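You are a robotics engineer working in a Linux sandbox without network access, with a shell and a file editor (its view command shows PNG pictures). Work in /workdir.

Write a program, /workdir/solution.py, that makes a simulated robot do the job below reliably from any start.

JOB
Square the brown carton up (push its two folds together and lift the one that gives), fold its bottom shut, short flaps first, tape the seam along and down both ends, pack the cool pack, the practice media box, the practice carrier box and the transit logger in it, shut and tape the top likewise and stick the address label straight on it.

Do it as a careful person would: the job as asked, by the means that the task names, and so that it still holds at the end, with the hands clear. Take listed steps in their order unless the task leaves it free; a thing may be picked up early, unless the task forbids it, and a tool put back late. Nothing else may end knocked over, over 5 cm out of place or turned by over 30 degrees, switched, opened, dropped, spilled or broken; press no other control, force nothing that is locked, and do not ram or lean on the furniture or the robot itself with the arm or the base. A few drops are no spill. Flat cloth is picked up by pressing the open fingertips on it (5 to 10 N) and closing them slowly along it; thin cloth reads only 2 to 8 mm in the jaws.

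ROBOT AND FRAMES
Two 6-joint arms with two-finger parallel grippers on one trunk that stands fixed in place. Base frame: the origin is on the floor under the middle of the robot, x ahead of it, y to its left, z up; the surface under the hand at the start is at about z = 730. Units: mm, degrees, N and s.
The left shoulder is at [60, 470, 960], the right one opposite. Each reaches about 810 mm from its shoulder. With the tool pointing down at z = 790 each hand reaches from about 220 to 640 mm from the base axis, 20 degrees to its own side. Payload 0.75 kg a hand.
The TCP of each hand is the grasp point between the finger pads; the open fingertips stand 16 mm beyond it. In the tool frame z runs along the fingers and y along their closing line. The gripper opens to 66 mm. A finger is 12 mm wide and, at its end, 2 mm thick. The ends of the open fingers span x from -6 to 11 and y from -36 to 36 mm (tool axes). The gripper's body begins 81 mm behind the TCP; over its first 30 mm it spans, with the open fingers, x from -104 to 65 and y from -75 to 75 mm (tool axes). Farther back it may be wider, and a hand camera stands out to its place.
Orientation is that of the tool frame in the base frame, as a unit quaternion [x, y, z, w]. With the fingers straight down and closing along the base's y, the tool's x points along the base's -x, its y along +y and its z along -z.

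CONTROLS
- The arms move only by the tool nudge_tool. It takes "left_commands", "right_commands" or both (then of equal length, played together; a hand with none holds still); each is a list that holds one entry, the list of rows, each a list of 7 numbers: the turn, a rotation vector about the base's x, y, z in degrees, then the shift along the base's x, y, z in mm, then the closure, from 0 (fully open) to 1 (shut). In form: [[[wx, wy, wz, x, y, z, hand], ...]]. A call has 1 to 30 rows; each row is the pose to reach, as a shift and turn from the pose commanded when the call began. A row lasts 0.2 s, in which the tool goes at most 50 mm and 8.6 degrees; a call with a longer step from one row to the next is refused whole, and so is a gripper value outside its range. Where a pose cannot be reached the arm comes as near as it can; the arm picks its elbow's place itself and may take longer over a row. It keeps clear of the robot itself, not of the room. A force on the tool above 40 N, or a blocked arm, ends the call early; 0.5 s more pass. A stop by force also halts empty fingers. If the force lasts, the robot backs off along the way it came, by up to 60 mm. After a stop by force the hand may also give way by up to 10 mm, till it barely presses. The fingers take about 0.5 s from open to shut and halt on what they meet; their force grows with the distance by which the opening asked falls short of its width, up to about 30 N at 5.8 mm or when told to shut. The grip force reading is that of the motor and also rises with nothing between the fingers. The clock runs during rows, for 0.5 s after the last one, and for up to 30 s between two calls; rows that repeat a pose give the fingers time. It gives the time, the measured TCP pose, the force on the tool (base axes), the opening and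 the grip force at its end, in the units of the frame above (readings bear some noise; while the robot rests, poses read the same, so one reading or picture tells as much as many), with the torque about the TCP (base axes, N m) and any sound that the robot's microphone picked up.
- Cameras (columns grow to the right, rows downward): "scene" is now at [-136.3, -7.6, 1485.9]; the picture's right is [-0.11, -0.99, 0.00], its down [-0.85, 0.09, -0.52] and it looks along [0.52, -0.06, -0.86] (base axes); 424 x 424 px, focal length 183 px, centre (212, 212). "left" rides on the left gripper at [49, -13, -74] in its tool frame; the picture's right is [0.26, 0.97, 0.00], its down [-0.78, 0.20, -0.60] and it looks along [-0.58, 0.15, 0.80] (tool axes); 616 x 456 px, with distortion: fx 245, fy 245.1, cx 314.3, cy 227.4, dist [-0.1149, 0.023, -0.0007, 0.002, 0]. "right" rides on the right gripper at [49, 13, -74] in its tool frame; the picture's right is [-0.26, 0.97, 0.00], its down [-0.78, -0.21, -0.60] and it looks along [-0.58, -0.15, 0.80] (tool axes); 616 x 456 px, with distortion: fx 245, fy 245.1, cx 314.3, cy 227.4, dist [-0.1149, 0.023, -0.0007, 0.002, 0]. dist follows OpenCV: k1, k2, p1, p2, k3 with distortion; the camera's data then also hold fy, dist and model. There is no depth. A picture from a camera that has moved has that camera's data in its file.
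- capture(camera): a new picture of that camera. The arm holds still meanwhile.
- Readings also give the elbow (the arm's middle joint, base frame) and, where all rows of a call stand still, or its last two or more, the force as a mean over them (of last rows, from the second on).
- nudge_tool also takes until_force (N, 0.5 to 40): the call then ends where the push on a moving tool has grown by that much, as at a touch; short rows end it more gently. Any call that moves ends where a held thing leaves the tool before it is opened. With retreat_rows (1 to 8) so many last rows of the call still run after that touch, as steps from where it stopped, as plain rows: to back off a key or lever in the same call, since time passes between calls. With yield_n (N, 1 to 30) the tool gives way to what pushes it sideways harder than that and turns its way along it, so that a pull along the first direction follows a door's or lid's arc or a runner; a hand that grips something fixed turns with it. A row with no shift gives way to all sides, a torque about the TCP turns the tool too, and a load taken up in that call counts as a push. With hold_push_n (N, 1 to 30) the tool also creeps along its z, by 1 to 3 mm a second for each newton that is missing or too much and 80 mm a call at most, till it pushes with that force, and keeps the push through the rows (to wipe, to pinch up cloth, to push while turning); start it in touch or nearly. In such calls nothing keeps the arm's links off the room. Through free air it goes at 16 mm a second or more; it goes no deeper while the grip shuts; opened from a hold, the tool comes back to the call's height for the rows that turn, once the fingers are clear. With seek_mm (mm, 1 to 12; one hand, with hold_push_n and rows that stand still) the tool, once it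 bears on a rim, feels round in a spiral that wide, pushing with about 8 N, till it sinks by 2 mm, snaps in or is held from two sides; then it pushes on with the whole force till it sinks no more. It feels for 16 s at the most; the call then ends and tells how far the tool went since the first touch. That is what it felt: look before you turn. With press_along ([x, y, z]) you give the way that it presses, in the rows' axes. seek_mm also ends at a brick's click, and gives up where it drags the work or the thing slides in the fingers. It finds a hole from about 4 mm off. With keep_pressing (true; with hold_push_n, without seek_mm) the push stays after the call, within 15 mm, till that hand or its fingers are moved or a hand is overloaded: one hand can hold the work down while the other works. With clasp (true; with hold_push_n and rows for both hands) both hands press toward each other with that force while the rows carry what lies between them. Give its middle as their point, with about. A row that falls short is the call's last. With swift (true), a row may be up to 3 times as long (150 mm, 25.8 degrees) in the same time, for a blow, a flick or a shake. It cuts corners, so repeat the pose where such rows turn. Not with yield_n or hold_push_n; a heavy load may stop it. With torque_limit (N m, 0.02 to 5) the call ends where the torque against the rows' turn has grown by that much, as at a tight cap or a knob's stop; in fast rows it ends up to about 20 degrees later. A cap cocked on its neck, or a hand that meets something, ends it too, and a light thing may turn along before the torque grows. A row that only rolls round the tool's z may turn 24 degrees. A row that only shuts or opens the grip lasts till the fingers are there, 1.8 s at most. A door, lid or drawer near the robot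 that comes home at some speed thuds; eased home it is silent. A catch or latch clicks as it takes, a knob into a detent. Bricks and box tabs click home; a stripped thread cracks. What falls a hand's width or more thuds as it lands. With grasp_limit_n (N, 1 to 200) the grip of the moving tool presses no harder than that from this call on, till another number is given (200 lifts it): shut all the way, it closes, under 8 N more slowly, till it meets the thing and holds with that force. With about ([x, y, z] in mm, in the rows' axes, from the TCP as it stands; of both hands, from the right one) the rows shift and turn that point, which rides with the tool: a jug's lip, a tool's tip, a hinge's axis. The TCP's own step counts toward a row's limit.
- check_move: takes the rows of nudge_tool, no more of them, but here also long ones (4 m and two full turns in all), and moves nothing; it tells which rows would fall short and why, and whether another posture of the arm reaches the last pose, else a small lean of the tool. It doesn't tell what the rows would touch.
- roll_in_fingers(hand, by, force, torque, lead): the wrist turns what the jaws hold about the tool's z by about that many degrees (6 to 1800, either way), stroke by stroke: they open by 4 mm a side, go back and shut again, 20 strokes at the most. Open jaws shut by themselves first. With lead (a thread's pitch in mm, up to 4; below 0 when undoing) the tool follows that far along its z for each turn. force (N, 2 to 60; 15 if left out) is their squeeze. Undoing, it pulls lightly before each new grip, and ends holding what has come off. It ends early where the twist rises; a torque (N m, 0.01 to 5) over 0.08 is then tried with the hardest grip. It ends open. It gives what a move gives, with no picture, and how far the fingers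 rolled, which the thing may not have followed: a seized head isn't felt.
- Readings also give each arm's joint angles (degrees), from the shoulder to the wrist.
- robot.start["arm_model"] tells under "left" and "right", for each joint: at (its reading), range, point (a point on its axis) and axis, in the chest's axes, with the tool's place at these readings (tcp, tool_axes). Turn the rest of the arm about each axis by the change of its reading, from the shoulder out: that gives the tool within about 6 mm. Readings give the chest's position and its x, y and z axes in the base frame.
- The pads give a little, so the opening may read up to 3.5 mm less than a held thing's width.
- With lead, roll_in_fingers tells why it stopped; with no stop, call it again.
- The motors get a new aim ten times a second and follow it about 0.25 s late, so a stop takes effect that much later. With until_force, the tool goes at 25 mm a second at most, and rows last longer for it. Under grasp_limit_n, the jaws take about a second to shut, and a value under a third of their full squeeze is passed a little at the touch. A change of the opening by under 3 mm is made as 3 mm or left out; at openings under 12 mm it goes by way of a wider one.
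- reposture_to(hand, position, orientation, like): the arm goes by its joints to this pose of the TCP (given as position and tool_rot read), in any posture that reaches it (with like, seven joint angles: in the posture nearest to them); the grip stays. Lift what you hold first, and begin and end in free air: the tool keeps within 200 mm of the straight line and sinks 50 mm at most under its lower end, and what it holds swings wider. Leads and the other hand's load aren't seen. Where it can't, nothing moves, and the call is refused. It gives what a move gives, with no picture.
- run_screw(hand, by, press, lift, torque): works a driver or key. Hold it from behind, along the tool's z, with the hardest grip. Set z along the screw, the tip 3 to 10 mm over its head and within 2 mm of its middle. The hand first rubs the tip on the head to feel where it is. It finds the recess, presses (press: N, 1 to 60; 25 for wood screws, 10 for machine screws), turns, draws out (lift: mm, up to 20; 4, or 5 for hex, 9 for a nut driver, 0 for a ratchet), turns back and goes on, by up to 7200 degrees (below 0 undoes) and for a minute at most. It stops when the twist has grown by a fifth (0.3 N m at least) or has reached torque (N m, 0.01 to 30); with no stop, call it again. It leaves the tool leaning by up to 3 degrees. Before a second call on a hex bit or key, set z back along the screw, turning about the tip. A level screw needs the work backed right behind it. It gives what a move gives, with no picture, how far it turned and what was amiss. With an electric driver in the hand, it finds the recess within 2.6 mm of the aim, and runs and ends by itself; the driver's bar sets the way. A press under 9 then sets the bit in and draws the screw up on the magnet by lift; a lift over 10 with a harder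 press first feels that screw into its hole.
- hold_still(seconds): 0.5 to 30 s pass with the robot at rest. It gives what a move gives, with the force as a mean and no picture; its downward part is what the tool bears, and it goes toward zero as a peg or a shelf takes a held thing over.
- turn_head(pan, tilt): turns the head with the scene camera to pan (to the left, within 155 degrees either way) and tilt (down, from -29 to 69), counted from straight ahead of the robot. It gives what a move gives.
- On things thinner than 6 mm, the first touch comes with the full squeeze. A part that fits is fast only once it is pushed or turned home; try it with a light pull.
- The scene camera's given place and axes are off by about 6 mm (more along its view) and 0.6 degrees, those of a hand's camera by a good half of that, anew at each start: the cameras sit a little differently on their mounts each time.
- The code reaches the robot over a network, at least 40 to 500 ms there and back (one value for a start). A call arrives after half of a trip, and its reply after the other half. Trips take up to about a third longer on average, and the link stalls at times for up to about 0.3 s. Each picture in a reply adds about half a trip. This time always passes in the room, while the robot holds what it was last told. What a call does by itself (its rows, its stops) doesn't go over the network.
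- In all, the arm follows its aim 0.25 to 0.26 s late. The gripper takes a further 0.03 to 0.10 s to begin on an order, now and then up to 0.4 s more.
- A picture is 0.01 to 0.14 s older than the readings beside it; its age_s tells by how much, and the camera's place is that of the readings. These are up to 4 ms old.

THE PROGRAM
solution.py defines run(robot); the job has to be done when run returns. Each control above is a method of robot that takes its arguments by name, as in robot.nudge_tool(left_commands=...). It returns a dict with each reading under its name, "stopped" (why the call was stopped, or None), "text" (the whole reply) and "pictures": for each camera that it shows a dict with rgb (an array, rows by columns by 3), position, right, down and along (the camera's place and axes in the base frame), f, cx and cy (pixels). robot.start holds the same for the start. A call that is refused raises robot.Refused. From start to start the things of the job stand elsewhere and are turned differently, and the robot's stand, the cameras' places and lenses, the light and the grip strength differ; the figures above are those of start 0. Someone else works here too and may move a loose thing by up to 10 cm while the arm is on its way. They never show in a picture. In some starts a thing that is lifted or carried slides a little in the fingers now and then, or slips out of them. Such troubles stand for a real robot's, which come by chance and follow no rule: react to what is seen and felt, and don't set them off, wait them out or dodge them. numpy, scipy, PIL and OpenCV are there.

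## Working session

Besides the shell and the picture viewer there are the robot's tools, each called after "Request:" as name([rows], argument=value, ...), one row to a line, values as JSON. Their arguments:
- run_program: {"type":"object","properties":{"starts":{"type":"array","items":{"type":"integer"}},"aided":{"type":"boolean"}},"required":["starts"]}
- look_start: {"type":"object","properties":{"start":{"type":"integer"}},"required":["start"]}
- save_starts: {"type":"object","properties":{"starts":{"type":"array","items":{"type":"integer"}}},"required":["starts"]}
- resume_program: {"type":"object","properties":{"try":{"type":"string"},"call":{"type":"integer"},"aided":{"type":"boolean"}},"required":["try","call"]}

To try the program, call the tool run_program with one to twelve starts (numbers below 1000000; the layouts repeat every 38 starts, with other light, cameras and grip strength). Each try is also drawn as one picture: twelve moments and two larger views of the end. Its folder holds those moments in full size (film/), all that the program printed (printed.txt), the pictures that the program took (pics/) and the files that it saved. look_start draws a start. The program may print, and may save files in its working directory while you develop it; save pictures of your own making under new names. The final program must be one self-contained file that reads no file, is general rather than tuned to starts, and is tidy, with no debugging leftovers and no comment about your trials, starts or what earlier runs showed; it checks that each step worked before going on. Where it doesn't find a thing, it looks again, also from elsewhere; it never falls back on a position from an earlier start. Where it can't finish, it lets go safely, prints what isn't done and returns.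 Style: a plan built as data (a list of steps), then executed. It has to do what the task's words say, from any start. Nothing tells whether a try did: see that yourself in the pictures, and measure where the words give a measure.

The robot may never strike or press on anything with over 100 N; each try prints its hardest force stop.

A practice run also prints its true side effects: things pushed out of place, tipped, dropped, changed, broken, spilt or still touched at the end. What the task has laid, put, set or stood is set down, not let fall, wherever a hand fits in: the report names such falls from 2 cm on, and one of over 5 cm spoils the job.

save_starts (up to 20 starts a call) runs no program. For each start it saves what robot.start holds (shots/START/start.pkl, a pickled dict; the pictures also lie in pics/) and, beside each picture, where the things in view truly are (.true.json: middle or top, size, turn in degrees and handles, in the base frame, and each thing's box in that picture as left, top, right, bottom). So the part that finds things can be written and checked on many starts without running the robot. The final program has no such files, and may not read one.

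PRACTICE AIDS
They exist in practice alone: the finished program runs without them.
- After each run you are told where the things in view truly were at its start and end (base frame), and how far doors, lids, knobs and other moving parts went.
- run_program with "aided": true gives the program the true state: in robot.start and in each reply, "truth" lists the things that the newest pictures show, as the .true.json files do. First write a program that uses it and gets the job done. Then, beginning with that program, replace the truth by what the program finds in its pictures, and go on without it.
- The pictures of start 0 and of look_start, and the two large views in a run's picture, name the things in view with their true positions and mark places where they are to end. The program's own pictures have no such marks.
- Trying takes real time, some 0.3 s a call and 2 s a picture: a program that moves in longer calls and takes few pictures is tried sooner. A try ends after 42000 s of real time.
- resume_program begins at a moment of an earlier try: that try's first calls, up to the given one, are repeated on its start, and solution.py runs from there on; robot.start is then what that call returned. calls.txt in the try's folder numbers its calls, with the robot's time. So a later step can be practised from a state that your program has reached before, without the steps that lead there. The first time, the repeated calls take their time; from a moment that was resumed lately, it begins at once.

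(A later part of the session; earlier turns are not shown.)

```bash
cd /workdir && cat src/i_label.py src/z_plan.py dev/addon.py
```

```text
# ---------------------------------------------------------------- the label

LABEL_SPOT = vec(-25, 0, 0)  # on the carton's top
PINCH = vec(-46, 22, 0)  # where the fingertips hold the label
HANG = vec(36, -48, 74)  # where they are, from there, when the drooping label's lowest corner touches down
FEEDER_TOP = 76


def pinching(label, heading, back=0.0, up=0.0, grip=SHUT, pitch=55):
    """The right hand at the label's corner, one finger above it and one below."""
    return label.tip(PINCH + Z * up - rot_z(heading) @ X * back, frame(rot_z(heading) @ rot_y(pitch) @ X, -X), grip=grip)


def pressing(arm, label, x=110, z=70, force=0.0):
    return {arm: label.tip((x, 0, z), rot_z(-115) @ sideways(arm, 52), -Z * force, SHUT)}


def label_spot(box):
    return Place(*box.lid.world(LABEL_SPOT)[:2], box.yaw + 90, box.lid.z)


def see_label(job, guess):
    """The label's place on the carton."""
    def model(*place):
        top = job.box.lid.world(rectangle(-HALF_WIDTH, HALF_WIDTH, -HALF_LENGTH, HALF_LENGTH, 0))
        return [Part("brown", 1, np.vstack([top, Place(*place).world(rectangle(-57, 57, -38, 38, 0))]), 1),
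                LABEL.model(*raised(Place(*place), -FEEDER_TOP))[0]]

    views = job.rig.look("scene", job.rig.left)
    for _ in range(2):
        guess, agreement = fit(model, guess, (8, 8, 5, 0), views, pull=4)
    if agreement < 0.6:
        raise Trouble("the address label is not on the carton")
    return Place(*guess)


def take_label(job):
    rig, arm = job.rig, job.rig.right

    def heading(place):
        def room(angle):
            points = arm.surface(pinching(raised(place, FEEDER_TOP), angle, 40))
            return min(STAND_PLATE.gap(points), 32)

        return max((-85, -95, -105, -115), key=room)

    def hand(place, back, up, grip=closure(31), pitch=55):
        return {arm: pinching(raised(place, FEEDER_TOP), heading(place), back, up, grip, pitch)}

    place = job.approach(LABEL, lambda place: hand(place, -10, 115, OPEN, 62))
    rig.move(hand(place, 38, 45), hand(place, 38, 0), speed=14)
    rig.settle(arm)
    rig.move(hand(place, 0, 0), speed=5)
    rig.settle(arm)
    rig.move(hand(place, 0, 3, SHUT), hold=5)
    rig.move(hand(place, 0, 125, SHUT), speed=7)
    if fit(LABEL.model, place[:3], (3, 3, 3), rig.look("scene", arm), pull=40)[1] > LABEL.likeness:
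        raise Trouble("the address label has stayed on its feeder")
    job.held[arm] = LABEL, place, heading(place)
    arm.carried = corners((0, -55, -80), (85, 25, 0)) @ place.R.T @ arm.goal.R + Z * FINGER


def stick_label(job):
    """The right hand lays the label down; the left one holds it there while the right one lets go."""
    rig, (left, right) = job.rig, job.rig.arms

    def laying(up, back=0.0, grip=SHUT):
        return {right: pinching(aim, heading, back, up, grip)}

    def hanging(share, up=6.0):
        return {right: pinching(aim, heading, up=up).shifted(aim.R @ (HANG * (share ** 2, share ** 2, share)))}

    if right not in job.held:
        take_label(job)
    heading = job.held[right][2]
    for _ in range(3):
        aim = spot = label_spot(job.see_box())
        job.travel({**hanging(1, 45), **pressing(left, spot)}, speed=20, turn=4)
        if label_spot(job.see_box()).distance(spot) < 12:
            break
    rig.move(hanging(1, 22), speed=8)
    rig.settle(right)
    rig.move(*map(hanging, np.linspace(1, 0, 9)), speed=4)
    for _ in range(2):
        askew = see_label(job, spot).yaw - spot.yaw
        if abs(askew) < 2:
            break
        aim = aim._replace(yaw=aim.yaw - askew)
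        rig.move(hanging(0.1), hanging(0), speed=4, turn=2)
    rig.move(pressing(left, spot, 25, 25), speed=15)
    rig.move(pressing(left, spot, 25, -2, 9), speed=5, hold=3)
    del job.held[right]
    right.carried = np.zeros((0, 3))
    rig.move(laying(12, 0, 0.75), hold=2)
    rig.move(laying(16, 45, 0.75), speed=4)
    rig.move({**laying(90, 60, 0.75), **pressing(left, spot)}, speed=12)
    job.park(right)
    see_label(job, label_spot(job.see_box()))


def smooth_label(job):
    """Press the label on all over."""
    rig, (left, right) = job.rig, job.rig.arms

    def hand(label, x, z, force=0.0):
        return {right: label.tip((x, 0, z), rot_z(-90) @ sideways(right, 20), -Z * force, closure(44))}

    box = job.approach(None, lambda box: {**pressing(left, label_spot(box)), **hand(label_spot(box), -90, 50)})
    label = see_label(job, label_spot(box))
    for x in (42, 14, -14, -42):
        rig.move(hand(label, x, 15), speed=20)
        rig.move(hand(label, x, -2, 8), speed=7, hold=2)
        rig.move(hand(label, x, 18), speed=10)
    rig.move(hand(label, -90, 50), speed=15)
    spot = label_spot(job.see_box())
    if abs(see_label(job, spot).yaw - spot.yaw) > 8:
        raise Trouble("the address label sits askew")


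# ---------------------------------------------------------------- the plan

def stand_back(job):
    job.park(*job.rig.arms)


Step = namedtuple("Step", "name action arguments tries", defaults=((), 3))
PLAN = [
    Step("calibrate and find the things", survey),
    Step("square the carton up", square_up, tries=5),
    Step("stand it bottom up", stand_up),
    Step("fold the short bottom flaps", fold_short_flaps),
    Step("fold the far bottom flap", fold_far_flap),
    Step("fold the near bottom flap", fold_near_flap),
    Step("tape the bottom", tape_seam),
    Step("turn the carton over", turn_over),
    Step("spread the top flaps", spread_flaps),
    Step("pack the cool pack", pack, (COOL_PACK, 50, 7, 0, -14)),
    Step("pack the practice media box", pack, (MEDIA_BOX, -55, 7, 25, 15)),
    Step("pack the practice carrier box", pack, (CARRIER_BOX, 50, 7 + COOL_PACK.height, 0, -14)),
    Step("pack the transit logger", pack, (LOGGER, -52, 7 + MEDIA_BOX.height, 25, 12)),
    Step("fold the short top flaps", fold_short_flaps),
    Step("fold the far top flap", fold_far_flap),
    Step("fold the near top flap", fold_near_flap),
    Step("tape the top", tape_seam),
    Step("stick the address label on", stick_label),
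    Step("smooth the label down", smooth_label, tries=2),
    Step("take the hands clear", stand_back),
]


def let_go(job):
    """Put down what the hands hold and take them clear of the work."""
    rig = job.rig
    for arm in rig.arms:
        if arm in job.held and job.held[arm][0] is not LABEL and arm.gap < 8:
            thing, job.places[thing], _ = job.held.pop(arm)
            arm.carried, arm.load = np.zeros((0, 3)), (0.0, ZERO)
    grips = {arm: SHUT if arm in job.held else min(arm.goal.grip, closure(arm.gap + 12)) for arm in rig.arms}
    rig.move({arm: arm.now.gripping(grips[arm]) for arm in rig.arms}, speed=8)
    rig.move({arm: arm.goal.shifted(Z * 8 - arm.goal.R[:, 2] * 25) for arm in rig.arms}, speed=8)
    rig.move({arm: arm.goal.shifted(Z * np.clip(1000 - arm.goal.p[2], 0, 90) + Y * 25 * arm.side) for arm in rig.arms}, speed=15)
    for arm, (thing, *_) in list(job.held.items()):
        if thing is not LABEL:
            put_back(job, arm)
    job.park(*rig.arms)


def perform(job, step):
    for job.attempt in range(step.tries):
        try:
            step.action(job, *step.arguments)
            return True
        except (Trouble, job.rig.robot.Refused) as trouble:
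            print(f"{step.name}: {trouble}")
        try:
            let_go(job)
        except (Trouble, job.rig.robot.Refused) as trouble:
            print(f"letting go: {trouble}")
    return False


def run(robot):
    job = Job(robot)
    for index, step in enumerate(PLAN):
        if not perform(job, step):
            print("Not done:", "; ".join(step.name for step in PLAN[index:]))
            return
    print("Done.")


# ======== DEV ADD-ON
import pickle,time,sys,base64,zlib
np.set_printoptions(precision=1,suppress=True,linewidth=220,legacy='1.21')
def I(v): return '['+' '.join('%d'%round(x) for x in np.ravel(v))+']'
def log(*a):
    with open('log.txt','a') as f: print(*a,file=f)
def caller():
    f=sys._getframe(2)
    while f.f_code.co_name in('travel','approach','park','<lambda>','wrapped','move','settle','find','see_box','<dictcomp>','<listcomp>'): f=f.f_back
    return f.f_code.co_name,f.f_lineno
def true_box(T):
    th=[180-t['now'] if 'back' in n else t['now'] for n,t in T.items() if n.endswith('wall')]; th=th[0] if th else 90
    c,s=cos_sin(th); M={'front':vec(0,75*c,-75*s-1.75),'back':vec(0,-75*c,75*s+1.75),'left':vec(0,110+1.75*s,1.75*c),'right':vec(0,-110-1.75*s,-1.75*c)}; A=[];B=[]
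    for n,t in T.items():
        w=n.split()
        if n=='brown carton': A.append(M['front']); B.append(t['centre'])
        elif w[-1]=='wall': A.append(M[w[2]]); B.append(t['centre'])
        elif w[-1]=='flap': A.append(M[w[2]]+X*(1 if w[3]=='top' else -1)*(50.75 if w[2] in('front','back') else 47)); B.append(t['pivot'])
    if len(A)<3: return '?'
    A=np.array(A);B=SPY.mine(np.array(B,float)); R=Rotation.align_vectors(B-B.mean(0),A-A.mean(0))[0].as_matrix(); O=B.mean(0)-R@A.mean(0)-Z*TABLE
    fl=' '.join(''.join(w[0] for w in n.split()[2:4])+'%d'%t['now'] for n,t in sorted(T.items(),key=lambda a:a[0].split()[::-1]) if 'flap' in n and abs(t['now'])>2.5)
    yaw=bearing(-R[0,1],R[1,1]); u=rot_z(-yaw)@R[:,0]
    return f"T{I((*O[:2],yaw,O[2]))} p{bearing(-u[2],u[0]):.0f} r{R[2,1]*57.3:.0f} s{th-90:.0f} {fl}"
def true_place(thing,T,raw=False):
    n={GUN:'blue tape gun',FLAT:'brown carton'}.get(thing,thing.name); t=T.get(n)
    if not t: return None
    p=vec(*(t['handles'][0] if thing is GUN else t['centre'])); yaw=t['yaw']+90*(thing in(LABEL,FLAT))
    return p if raw else vec(*SPY.mine(p)[:2],yaw+SPY.yaw,p[2]-TABLE,t['tilt'])
class Spy:
    def __init__(s,robot): s.r=robot; s.start=robot.start; s.Refused=robot.Refused; s.n=0; s.T={}; s.all={}; s.yaw=0; s.shift=ZERO; s.clock=0
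    def mine(s,p): return p@rot_z(s.yaw).T+s.shift
    def __getattr__(s,name):
        def call(**k):
            s.n+=1; o=getattr(s.r,name)(**k)
            if name=='capture': s.T.update({t['name']:t for t in o.get('truth',[])}); s.all.update(s.T)
            else: s.T={}; s.clock=o.get('clock',0)
            if o.get('stopped'): log('  STOP',s.n,o['stopped'][:400])
            for l in o['text'].splitlines():
                if 'short' in l: log('  SHORT',s.n,l[:10],l[50:170])
            return o
        return call
def note(rig,kind):
    fn,line=caller(); job=JOB; F=job.box.rim if job.box and not job.box.pitch and fn not in('pick','take_gun') else job.places.get(FLAT,ROOM) if fn in('buckle','slide_flat','square_up') else ROOM
    heard=rig.heard[HEARD[0]:] if len(rig.heard)>=HEARD[0] else rig.heard; HEARD[0]=len(rig.heard); n=SPY.n; extra=''
    if fn in WATCH and kind=='m':
        SPY.capture(camera='scene'); extra=true_box(SPY.T)
        for a,h in job.held.items():
            t=true_place(h[0],SPY.T); extra+=' held'+I(t) if t is not None else ''
            if h[0] is GUN and t is not None:
                t=SPY.T['blue tape gun']; o,c=(SPY.mine(vec(*p)) for p in (t['handles'][0],t['centre'])); G=a.now.R@GUN_HOLD.T; w=np.degrees(np.cross(unit((93,17.5,0)),unit((c-o)@G)))
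                extra='R'+I(job.box.lid.local(c+G@rotation(w)@vec(137,-50.5,0)))+'w'+I(w[1:])+' '+extra
    if GUNS and job.held.get(rig.right,[0])[0] is GUN and job.box: extra='roller'+I(GUNS[-1].roller())+' '+extra
    log(n,'%.0f'%SPY.clock,kind,f'{fn}:{line}',*[a.name[0]+I(F.local(a.now.tip))+'e'+I((a.now.tip-a.goal.tip)@F.R)+('g%.0f'%a.gap if a.gap<64 else '')+('F'+I(a.wrench[:3]) if norm(a.wrench[:3])>22 else '')+('b'+I(a.bias*10) if abs(a.bias[1:3]).max()>.6 else '') for a in rig.arms],heard.strip(),extra)
def wrap(cls,name,after):
    f=getattr(cls,name)
    def wrapped(s,*a,**k):
        r=f(s,*a,**k); after(s,r,*a); return r
    setattr(cls,name,wrapped)
HEARD=[0]; GUNS=[]; JOB=SPY=None
wrap(Rig,'move',lambda s,r,*a:note(s,'m')); wrap(Rig,'travel',lambda s,r,*a:note(s,'t')); wrap(Rig,'settle',lambda s,r,*a:note(s,'s'))
wrap(Job,'find',lambda s,r,t,*a:log('  find',t.name,I(r[:3]),*['T'+I(p) for p in [true_place(t,SPY.T)] if p is not None]))
wrap(Box,'fitted',lambda s,r,*a:log('  box',I(r[0][:4]),'s%.0f'%r[0].shear,I(r[0][6:10]),'%.2f'%r[1],true_box(SPY.T)))
wrap(HeldGun,'__init__',lambda s,r,*a:GUNS.append(s))
def gun_truth(s,r,*a):
    t=SPY.T.get('blue tape gun'); out=''
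    if t:
        o,c=(GUN_HOLD@s.arm.now.R.T@(SPY.mine(vec(*p))-s.arm.now.p) for p in (t['handles'][0],t['centre'])); w=np.degrees(np.cross(unit((93,17.5,0)),unit(c-o))); out='T'+I((*(o+rotation(w)@vec(46,0,0)),*w[1:]))
    log('  gun',vec(*s.slip),I(GUN_HOLD@s.in_tool(GUN_ROLLER,s.slip)-GUN_ROLLER+GUN_GRIP),out)
wrap(HeldGun,'measure',gun_truth)
_lab=see_label
def see_label(job,g,**k):
    try: r=_lab(job,g,**k); log('  label',I(g.local(r.world(ZERO))),'%.1f'%(r.yaw-g.yaw)); return r
    finally: t=true_place(LABEL,SPY.T); t is None or log('   true',I(g.local(vec(*t[:2],t[3]+TABLE))),'%.1f'%(t[2]-g.yaw),t[4])
_bare=bare_spots
def bare_spots(*a): r=_bare(*a); log('  bare',r); return r
def keep(rig,views,*a):
    with open('views.pkl','ab') as f:
        for k,v in enumerate(views): pickle.dump((SPY.n-len(views)+1+k,v.camera.name,v.camera.white,v.p,v.R,v.K,v.dist,v.camera.arm and tuple(v.camera.arm.now),dict(SPY.T),SPY.yaw,SPY.shift,JOB.box and tuple(JOB.box),caller()),f)
wrap(Rig,'look',keep)
THINGS={t.name:t for t in (*ITEMS,GUN,LABEL,FLAT)}
def flat(o):
    if isinstance(o,Thing): return ('thing',o.name)
    if isinstance(o,Arm): return ('arm',o.name)
    if isinstance(o,dict): return ('dict',[(flat(k),flat(v)) for k,v in o.items()])
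    if isinstance(o,(tuple,list,set)): return (type(o).__name__,[flat(x) for x in o])
    return ('raw',o)
def grow(o):
    k,v=o
    if k=='raw': return v
    if k=='thing': return THINGS[v]
    if k=='arm': return getattr(JOB.rig,v)
    if k=='dict': return {grow(a):grow(b) for a,b in v}
    v=[grow(x) for x in v]; return {'tuple':tuple,'list':list,'set':set}[k](v) if k in('tuple','list','set') else globals()[k](*v)
def holders(): return [JOB,*JOB.rig.arms,*JOB.rig.cameras.values()]
def run(robot):
    global JOB,SPY
    SPY=Spy(robot); JOB=job=Job(SPY); t0=time.time(); first=0
    if STATE:
        name,SPY.n,SPY.yaw,SPY.shift,state=pickle.loads(zlib.decompress(base64.b64decode(STATE))); first=[s.name for s in PLAN].index(FIRST or name)
        for h,d in zip(holders(),state): vars(h).update(grow(d))
    for i,step in list(enumerate(PLAN+[Step('end',None)]))[first:]:
        if i>first:
            job.rig.read(SPY.hold_still(seconds=.5))
            pickle.dump((step.name,SPY.n,SPY.yaw,SPY.shift,[flat({k:v for k,v in vars(h).items() if k!='rig'}) for h in holders()]),open(f'ck{i}.pkl','wb'))
        log('==',i,step.name,'call',SPY.n,'clock %.0f'%SPY.clock,time.strftime('%T'))
        if i>LAST or not step.action: break
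        def action(*a):
            try: return step.action(*a)
            except Trouble as t: log('!!',t); raise
        if not perform(job,step._replace(action=action,tries=min(step.tries,TRIES))): print('GAVE UP at',i); break
< truncated lines 303-312 >
```

```bash
cd /workdir && cat dev/tp.sh; cat dev/lg.sh; dev/tp.sh 096_start4 1; echo; tail -12 dev/addon.py
```

```text
#!/bin/bash
# tp.sh run [nth take_gun] [nlines]: compact taping log
python3 - "$@" <<'P'
import sys,re
L=open(f'/workdir/runs/{sys.argv[1]}/log.txt').read().splitlines(); k=int(sys.argv[2]) if len(sys.argv)>2 else 1
st=[i for i,l in enumerate(L) if ' t take_gun' in l and 'roller' in l]; out=[]
for l in L[st[k-1]-2:][:int(sys.argv[3]) if len(sys.argv)>3 else 99]:
    if ' put_back' in l or 'let_go' in l: break
    if not l[0].isdigit(): out.append(l.strip()[:90].replace(' [90 90 90 90]','').replace(' p90 r0','').replace(' p-90 r-0','')); continue
    m=re.search(r' r\[[^]]*\](e\[[^]]*\])(g\d+)?(F\[[^]]*\])?',l); ro=re.search(r'roller(\[[^]]*\])',l); R=re.search(r' R(\[[^]]*\])w(\[[^]]*\])',l)
    snd=''.join('r' if s=='rip' else 'S' for s in re.findall('rip|snap',l)); w=l.split()
    out.append(f"{w[3].split(':')[1][-2:]}{w[2]}{m.group(1)}{(m.group(2) or '').replace('g22','')}{m.group(3) or ''}{ro and ro.group(1) or ''}{R and 'R'+R.group(1)+R.group(2) or ''}{snd}")
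print(' | '.join(out))
P
#!/bin/bash
# lg.sh run from-pattern nlines [width] [nth match]
n=$(grep -nE "$2" /workdir/runs/$1/log.txt | sed -n "${5:-1}p" | cut -d: -f1)
tail -n +$n /workdir/runs/$1/log.txt | head -n $3 | python3 -c "
import sys,re
last={}
for l in sys.stdin:
    l=re.sub(r'b\[[^]]*\]','',l.rstrip()); l=re.sub(r' p-?90 r-?0','',l); l=re.sub(r'^(\d+) \d+ (\w) (\w{1,4})\w*:\d*(\d\d\d) ',r'\1\2 \4 ',l)
    l=re.sub(r' (126|52|53)\]',']',l); l=re.sub(r' [bflr]b90','',l); l=l.replace('rip, ','r').replace('roller','ro'); l=re.sub(r' held\[[^]]*\]','',l) if 'ro[' in l else l
    for h,p in (('l',r' l\[[^]]*\]e\[[^]]*\](g\d+)?(F\[[^]]*\])?'),('r',r' r\[[^]]*\]e\[[^]]*\](g\d+)?(F\[[^]]*\])?'),('T',r' T\[.*')):
        m=re.search(p,l)
        if m:
            k=[int(x) for x in re.findall(r'-?\d+',m.group(0).split('F')[0])]; o=last.get(h,[])
            if len(o)==len(k) and max(abs(a-b) for a,b in zip(o,k))<=1: l=l.replace(m.group(0),'')
            else: last[h]=k
    l=re.sub(' +',' ',l)[:${4:-200}]
    if len(l.split())>2: print(l)
"
gun [-2.   1.5] [1 5 6] T[-1 0 0 0 -1] | 37me[-1 0 3][-124 -304 -55] | 38te[-2 -1 2][70 -369 218] | 85te[1 0 4][3 -146 59] | gun [1.8 1.5] [1 5 -6] T[4 2 -1 3 0] | box [413 -112 16 126] s-2 0.99 T[415 -112 14 126] s-0 bb90 fb90 lb90  | 89me[0 0 3][2 -139 -48]R[6 -135 -52][3 0] | 90se[0 -1 -2][0 -143 -54] | 91me[0 6 2][0 -123 -51]R[5 -128 -57][3 2] | 92me[-1 9 -1][-3 -120 -8]R[3 -125 -14][3 3]rr | 93me[0 -1 -2][-1 -102 24]R[6 -101 19][3 1] | gun [2.5 1.5] [1 5 -8] T[6 2 -2 3 1] | 95me[2 -1 -1][1 -102 23]R[5 -101 18][3 1] | 96se[0 0 -1][0 -101 23] | 97me[0 -2 7][4 -98 20]R[4 -91 18][2 -1]rr | 98me[-3 0 -2][-3 -91 20]R[-3 -84 17][2 -1] | 98me[0 0 -2][0 -59 19]R[-9 -51 17][0 -1]r | 98me[0 -2 1][1 -26 13]R[-10 -19 16][-1 0]r | 02me[0 0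 2][1 -25 14]R[-9 -17 17][-1 -1] | 03me[0 0 2][1 -25 14]R[-9 -17 16][-1 -1] | 04se[0 0 2][1 -25 14] | 05me[0 0 1][1 -25 13]R[-10 -18 16][-1 -1] | box [403 -116 15 126] s-2 0.99 T[413 -112 14 126] s-0 bb90 fb90 lb90  | 98me[-3 0 0][-3 -19 13]R[-11 -13 16][0 -1]r | 98me[0 0 1][1 16 14]R[-11 21 16][-1 0] | 98me[-1 0 -1][-1 53 14]R[-12 56 17][-1 1] | 98me[-1 2 -3][-2 80 14]R[-12 83 16][-1 1] | 98me[-2 2 -6][-4 100 13]R[-14 101 15][-1 2]S | 08me[-7 7 -16][-12 130 -7]R[-22 135 -6][0 1] | 09me[-5 3 -3][-7 136 2]R[-16 143 0][0 0] | 10me[-1 -1 6][-2 135 4]R[-10 141 1][0 0] | 11se[0 -1 -4][0 130 -1] | 12me[0 0 -6][0 123 -4]R[-10 131 -9][-1 -1] | 13me[6 -9 -7]g23[3 110 0]R[-6 132 -19][-1 -7] | 15me[7 -11 -1]g23[3 110 -17]R[-6 132 -36][-1 -7] | 15me[8 -11 -3]g23[4 110 -42]R[-6 131 -60][-1 -6] | 15me[8 -12 -2]g23[4 110 -64]R[-5 130 -81][0 -6] | 17me[-3 -1 0]g23[-1 115 -60]R[-13 138 -72][-1 -6] | 17me[-6 1 4]g23[-1 120 -57]R[-12 146 -66][-1 -6] | 17me[-6 3 8]g23[-1 125 -54]R[-13 154 -61][-1 -7] | 18me[-5 -1 -9][-9 -148 50]R[-10 -139 54][2 -2] | 19me[-5 -1 -9][-9 -148 50]R[-11 -141 53][1 -1]

            job.rig.read(SPY.hold_still(seconds=.5))
            pickle.dump((step.name,SPY.n,SPY.yaw,SPY.shift,[flat({k:v for k,v in vars(h).items() if k!='rig'}) for h in holders()]),open(f'ck{i}.pkl','wb'))
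        log('==',i,step.name,'call',SPY.n,'clock %.0f'%SPY.clock,time.strftime('%T'))
        if i>LAST or not step.action: break
        def action(*a):
            try: return step.action(*a)
            except Trouble as t: log('!!',t); raise
        if not perform(job,step._replace(action=action,tries=min(step.tries,TRIES))): print('GAVE UP at',i); break
        if i==0 and SPY.all:
            P=[(true_place(t,SPY.all,1),p) for t,p in job.places.items()]; A=np.array([a[:2] for a,p in P if a is not None]); B=np.array([p[:2] for a,p in P if a is not None]); a,b=A-A.mean(0),B-B.mean(0)
            SPY.yaw=bearing((a[:,0]*b[:,1]-a[:,1]*b[:,0]).sum(),(a*b).sum()); SPY.shift=vec(*B.mean(0),0)-rot_z(SPY.yaw)@vec(*A.mean(0),0)
            log('frame',SPY.yaw,SPY.shift,*[t.name[-11:]+I(p[:3])+I(p[:2]-true_place(t,SPY.all)[:2]) for t,p in job.places.items() if true_place(t,SPY.all) is not None])
```

```bash
cd /workdir && for s in 2 6; do echo S$s; sed -n '/^== 17/,$p' runs/096_start$s/log.txt | cut -c1-170 | head -24; done; grep -h "^==" runs/096_start2/log.txt; ls runs/096_start4 runs/096_start9 runs/096_start11 runs/096_start1
```

```text
S2
== 17 stick the address label on call 665 clock 996 13:44:40
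666 1000 t take_label:1676 l[-2 183 55]e[-1 1 -2] r[-176 -441 88]e[1 -1 0]  
  find address label [418 -611 -13] T[418 -611 -12 76 0]
669 1003 m take_label:1677 l[-2 183 55]e[-1 1 -2] r[-155 -396 -28]e[-1 1 -1]g31  
669 1003 s take_label:1678 l[-2 183 55]e[-1 1 -2] r[-155 -396 -28]e[-1 1 -1]g31  
670 1006 m take_label:1679 l[-2 183 55]e[-1 1 -2] r[-171 -432 -27]e[0 -1 0]g31  
670 1006 s take_label:1680 l[-2 183 55]e[-1 1 -2] r[-171 -432 -27]e[0 -1 0]g31  
671 1007 m take_label:1681 l[-2 183 55]e[-1 1 -2] r[-173 -436 -20]e[-3 -5 5]g0  
672 1012 m take_label:1682 l[-2 183 55]e[-1 1 -2] r[-174 -432 97]e[-3 -1 0]g0  
  box [411 -122 18 52] s2 [90 90 90 90] 0.99 T[410 -119 18 52] p-90 r-0 s-1 bt90 ft90 lt90
678 1022 t stick_label:1704 l[-24 110 71]e[1 0 -1]g0 r[1 -8 118]e[0 2 -3]g0  
  box [402 -99 18 52] s2 [90 90 90 90] 0.68 T[410 -119 18 52] p-90 r-0 s-1 bt90 ft90 lt90
!! the carton does not stand as it should
681 1024 m let_go:1785 l[-23 109 70]e[1 -1 -1]g12 r[0 -7 115]e[-1 2 -2]g0  
682 1025 m let_go:1786 l[-16 128 91]e[0 0 -3]g12 r[-15 -11 144]e[-1 -1 -2]g0  
683 1027 m let_go:1787 l[-9 152 155]e[-1 0 -2]g12 r[-21 -33 153]e[0 1 0]g0  
684 1033 t let_go:1791 l[94 481 149]e[-1 1 1] r[-161 -320 147]e[0 -2 1]g0  
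  box [410 -121 18 52] s2 [90 90 90 90] 0.99 T[410 -119 18 52] p-90 r-0 s-1 bt90 ft90 lt90
688 1045 t stick_label:1704 l[-25 110 72]e[0 0 0]g0 r[0 -7 119]e[-1 3 -2]g0  
  box [401 -97 18 52] s2 [90 90 90 90] 0.67 T[410 -119 18 52] p-90 r-0 s-1 bt90 ft90 lt90
!! the carton does not stand as it should
691 1047 m let_go:1785 l[-24 108 73]e[0 -1 1]g12 r[0 -6 118]e[0 1 0]g0  
692 1048 m let_go:1786 l[-16 128 92]e[0 1 -3]g12 r[-15 -9 147]e[-1 0 -1]g0  
693 1050 m let_go:1787 l[-10 152 155]e[-1 1 -2]g12 r[-21 -32 153]e[1 1 0]g0  
S6
== 17 stick the address label on call 846 clock 1234 13:57:06
847 1238 t take_label:1676 l[3 182 53]e[-1 2 -3] r[-281 -338 88]e[1 -1 0]  
  find address label [284 -543 -6] T[287 -543 -6 76 0]
850 1241 m take_label:1677 l[3 182 53]e[-1 2 -3] r[-262 -296 -28]e[0 -1 -1]g31  
850 1241 s take_label:1678 l[3 182 53]e[-1 2 -3] r[-262 -296 -28]e[0 -1 -1]g31  
851 1244 m take_label:1679 l[3 182 53]e[-1 2 -3] r[-277 -329 -27]e[2 0 0]g31  
851 1244 s take_label:1680 l[3 182 53]e[-1 2 -3] r[-277 -329 -27]e[2 0 0]g31  
852 1245 m take_label:1681 l[3 182 53]e[-1 2 -3] r[-281 -332 -23]e[-2 -3 2]g0  
853 1250 m take_label:1682 l[3 182 53]e[-1 2 -3] r[-281 -329 97]e[-2 0 0]g0  
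  box [414 -124 17 52] s2 [90 90 90 90] 0.99 T[414 -123 17 52] p-90 r-0 s-1 bt90 ft90 lt90
859 1259 t stick_label:1704 l[-24 110 71]e[1 0 -1]g0 r[2 -10 121]e[1 0 1]g0  
  box [411 -118 18 52] s2 [90 90 90 90] 0.66 T[414 -123 17 52] p-90 r-0 s-1 bt90 ft90 lt90
!! the carton does not stand as it should
862 1261 m let_go:1785 l[-24 111 70]e[0 0 -1]g12 r[2 -8 121]e[0 2 0]g0  
863 1262 m let_go:1786 l[-16 130 90]e[0 2 -4]g12 r[-13 -9 147]e[-1 -1 -2]g0  
864 1264 m let_go:1787 l[-8 153 154]e[1 1 -3]g12 r[-19 -31 153]e[1 1 -1]g0  
865 1270 t let_go:1791 l[84 485 147]e[0 1 0] r[-158 -317 146]e[-1 1 -1]g0  
  box [414 -124 17 52] s2 [90 90 90 90] 0.99 T[414 -123 17 52] p-90 r-0 s-1 bt90 ft90 lt90
869 1281 t stick_label:1704 l[-25 109 72]e[0 -1 0]g0 r[2 -9 120]e[1 1 -1]g0  
  box [407 -104 18 52] s2 [90 90 90 90] 0.67 T[414 -123 17 52] p-90 r-0 s-1 bt90 ft90 lt90
!! the carton does not stand as it should
872 1283 m let_go:1785 l[-25 109 72]e[0 -1 0]g12 r[3 -9 119]e[1 0 -1]g0  
873 1284 m let_go:1786 l[-17 128 92]e[0 1 -3]g12 r[-13 -9 147]e[-1 -1 -2]g0  
874 1286 m let_go:1787 l[-8 151 155]e[1 0 -2]g12 r[-20 -31 154]e[0 1 0]g0  
== 0 calibrate and find the things call 0 clock 0 13:01:05
== 1 square the carton up call 26 clock 41 13:02:32
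== 2 stand it bottom up call 124 clock 184 13:08:25
== 3 fold the short bottom flaps call 143 clock 210 13:09:35
== 4 fold the far bottom flap call 159 clock 230 13:10:25
== 5 fold the near bottom flap call 180 clock 268 13:11:55
== 6 tape the bottom call 193 clock 293 13:12:44
== 7 turn the carton over call 329 clock 493 13:22:10
== 8 spread the top flaps call 357 clock 536 13:23:55
== 9 pack the cool pack call 370 clock 557 13:24:37
== 10 pack the practice media box call 395 clock 592 13:25:43
== 11 pack the practice carrier box call 421 clock 633 13:27:16
== 12 pack the transit logger call 450 clock 671 13:28:42
== 13 fold the short top flaps call 478 clock 704 13:29:54
== 14 fold the far top flap call 496 clock 731 13:30:56
== 15 fold the near top flap call 517 clock 770 13:32:44
== 16 tape the top call 530 clock 795 13:33:48
== 17 stick the address label on call 665 clock 996 13:44:40
runs/096_start1:
calls.txt
ck1.pkl
ck10.pkl
ck2.pkl
ck3.pkl
ck4.pkl
ck5.pkl
ck6.pkl
ck7.pkl
ck8.pkl
ck9.pkl
film.png
log.txt
printed.txt
solution.py
views.pkl

runs/096_start11:
calls.txt
ck1.pkl
ck2.pkl
ck3.pkl
ck4.pkl
ck5.pkl
ck6.pkl
film.png
log.txt
printed.txt
solution.py
views.pkl

runs/096_start4:
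calls.txt
ck1.pkl
ck2.pkl
ck3.pkl
ck4.pkl
ck5.pkl
ck6.pkl
film.png
log.txt
printed.txt
solution.py
views.pkl

runs/096_start9:
calls.txt
ck1.pkl
ck2.pkl
ck3.pkl
ck4.pkl
ck5.pkl
ck6.pkl
film.png
log.txt
printed.txt
solution.py
views.pkl
```

```bash
cd /workdir && cat tmp/h5.py; python3 tmp/h5.py; grep -o "grip_force[^,]*" runs/096_start4/calls.txt | head -3; sed -n 230,233p runs/096_start4/calls.txt | cut -c1-300
```

```text
import sys,re
for s in (0,1,2,3,4,5,6,9,11):
    L=open(f'/workdir/runs/096_start{s}/log.txt').read().splitlines(); out=[]; 
    for l in L:
        if l.startswith('  gun'):
            m=re.match(r'  gun \[ *(\S+) +(\S+) *\] \[.*?\] ?(T\[(\S+) \S+ (\S+) (\S+) )?',l); out.append(f'<{m.group(1)}/{m.group(6)} x{m.group(4)}>')
        if l.startswith('!!') and out: out.append('!!'+l[3:25]+'\n  ')
        if l.startswith('  bare []'): out.append('OK\n  ')
        R=re.search(r' R\[(\S+) (\S+) (\S+)\]',l)
        if R:
            x,y,z=map(int,R.groups()); snd=''.join('r' if s=='rip' else 'S' for s in re.findall('rip|snap',l)); ln=int(l.split()[3].split(':')[1][-2:])
            if ln in (91,92,97,98,8,13,15) or snd: out.append(f"{'|' if ln in(97,13) else ''}{x}{snd}")
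    print(s,' '.join(out))
0 <-2./0 x0> !!the tape gun has slipp
   <0.8/0 x-4> <4.2/1 x-4> -8 -11rr <5.1/2 x-3> |-8r -13r -15 -14 -18 -14S -14 -17 -18 -26 !!stopped in row 4 (righ
  
1 <0.6/0 x0> !!the tape gun has slipp
   <1.2/0 x0> <1.8/0 x-1> -5 -10rr <1.8/0 x0> |-3r -6 -5r -2rr -5r -4rr -3rr -4r -4r -10 |-2r -1 0r 0 -5S OK
   !!stopped in row 3 (left
   !!things keep moving
  
2 <-0.5/0 x-2> <1.4/2 x-1> -1 -5rr <1.5/2 x0> |-2r -8r -7r -7r -11r -7r -5rr -9rr -7r -17 |-5r -5r -4r -4 -4S OK
   <0.1/0 x-4> <0.6/0 x-3> -2r -4Srr <0.4/0 x-3> |-5r -4 -4r -3rr -4 -3r -5rrr -6r -7r -14 |-2r -2r -2rSr -2r -6r 0S OK
   !!the carton does not st
   !!the carton does not st
  
3 <2./0 x-4> <2.3/0 x-4> -5 -10r <2.7/0 x-4> |-6r -10 -8r -8rr -11 -9rr -6 -8 -11 -14 -15S |-4r -4r -4r -4 -8S !!the tape has gaps
   <1.8/0 x-1> <2.9/2 x-1> -2 -6rr <3.2/2 x0> |-3r -11 -9rr -11rr -14 -12 -14 -15S -16 -22 |-7r -7r -7r -7 -10S !!the tape has gaps
  
4 <-2./0 x-2> !!stopped in row 7 (righ
   <-2./0 x-1> <1.8/3 x4> 5 3rr <2.5/3 x6> |4rr -3 -9r -10r -11r -11 -12 -12 -14S -22 |-6 -6 -6 -5 !!the tape has gaps
  
5 <2.5/0 x-4> <4.8/2 x-4> -10 -13 <5.1/2 x-3> |-9r -11 -17 -18 -15 -17S -16 -17 -16 -24r |-12 -10 -10 -11 !!the tape has gaps
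   !!things keep moving
  
6 <-0.1/0 x-2> <0.6/1 x-3> -3 -5rr <1./1 x-3> |-4r -2 -4r -4rr -4 -4rr -7rr -7r -7rr -10 |-3r -2r -1r 0 -2S OK
   !!stopped in row 5 (left
   <0.6/0 x0> <4.8/4 x-1> -3r -5Srr <5.7/4 x-1> |-5r -14 -12r -12rr -12 -18 -20 -21S -22 -28 |-17 -17 -16 -16 !!the tape has gaps
   <0.4/0 x0> <-0.5/0 x2> 2r 1Srr <0.1/0 x3> |1r -3r -2r 0rr 0 0rr -1rr -4r -3rr -5 |4r 4r 4Sr 3r -2S OK
   !!the carton does not st
   !!the carton does not st
  
9 <0.6/0 x-2> <9.8/7 x-1> -11 -14 <6.4/7 x5> |-1rr -4r -3r 0rr -2 1rr -11S -12rS -12 -13 |-2 -3 -3 -11 !!the tape has gaps
   <1./0 x-3> <9.6/7 x-1> -9 -15 -10r <8.5/6 x1> |-4r -9r -6r -5rr -8r -7rr -3r -4 -4r -4 |2 0 0 -2 -13S !!the tape has gaps
  
11 <-0.9/0 x-1> <4./4 x-1> -2 -6rr <3.4/4 x1> |2r -5r -6rr -9r -17 -12 -13 -17 -18S -24 |-9 -8 -10 -8 !!the tape has gaps
   <1./0 x-2> <1.9/1 x-1> -2 -5rr <2.3/1 x-2> |-4r -7r -8r -6rr -9 -7 -5 -8 -10S -15 |-2 -1 0 -1 !!the tape has gaps
  
230 343.7 s capture
231 343.9 s capture
232 345.1 s nudge_tool
233 346.8 s nudge_tool
```

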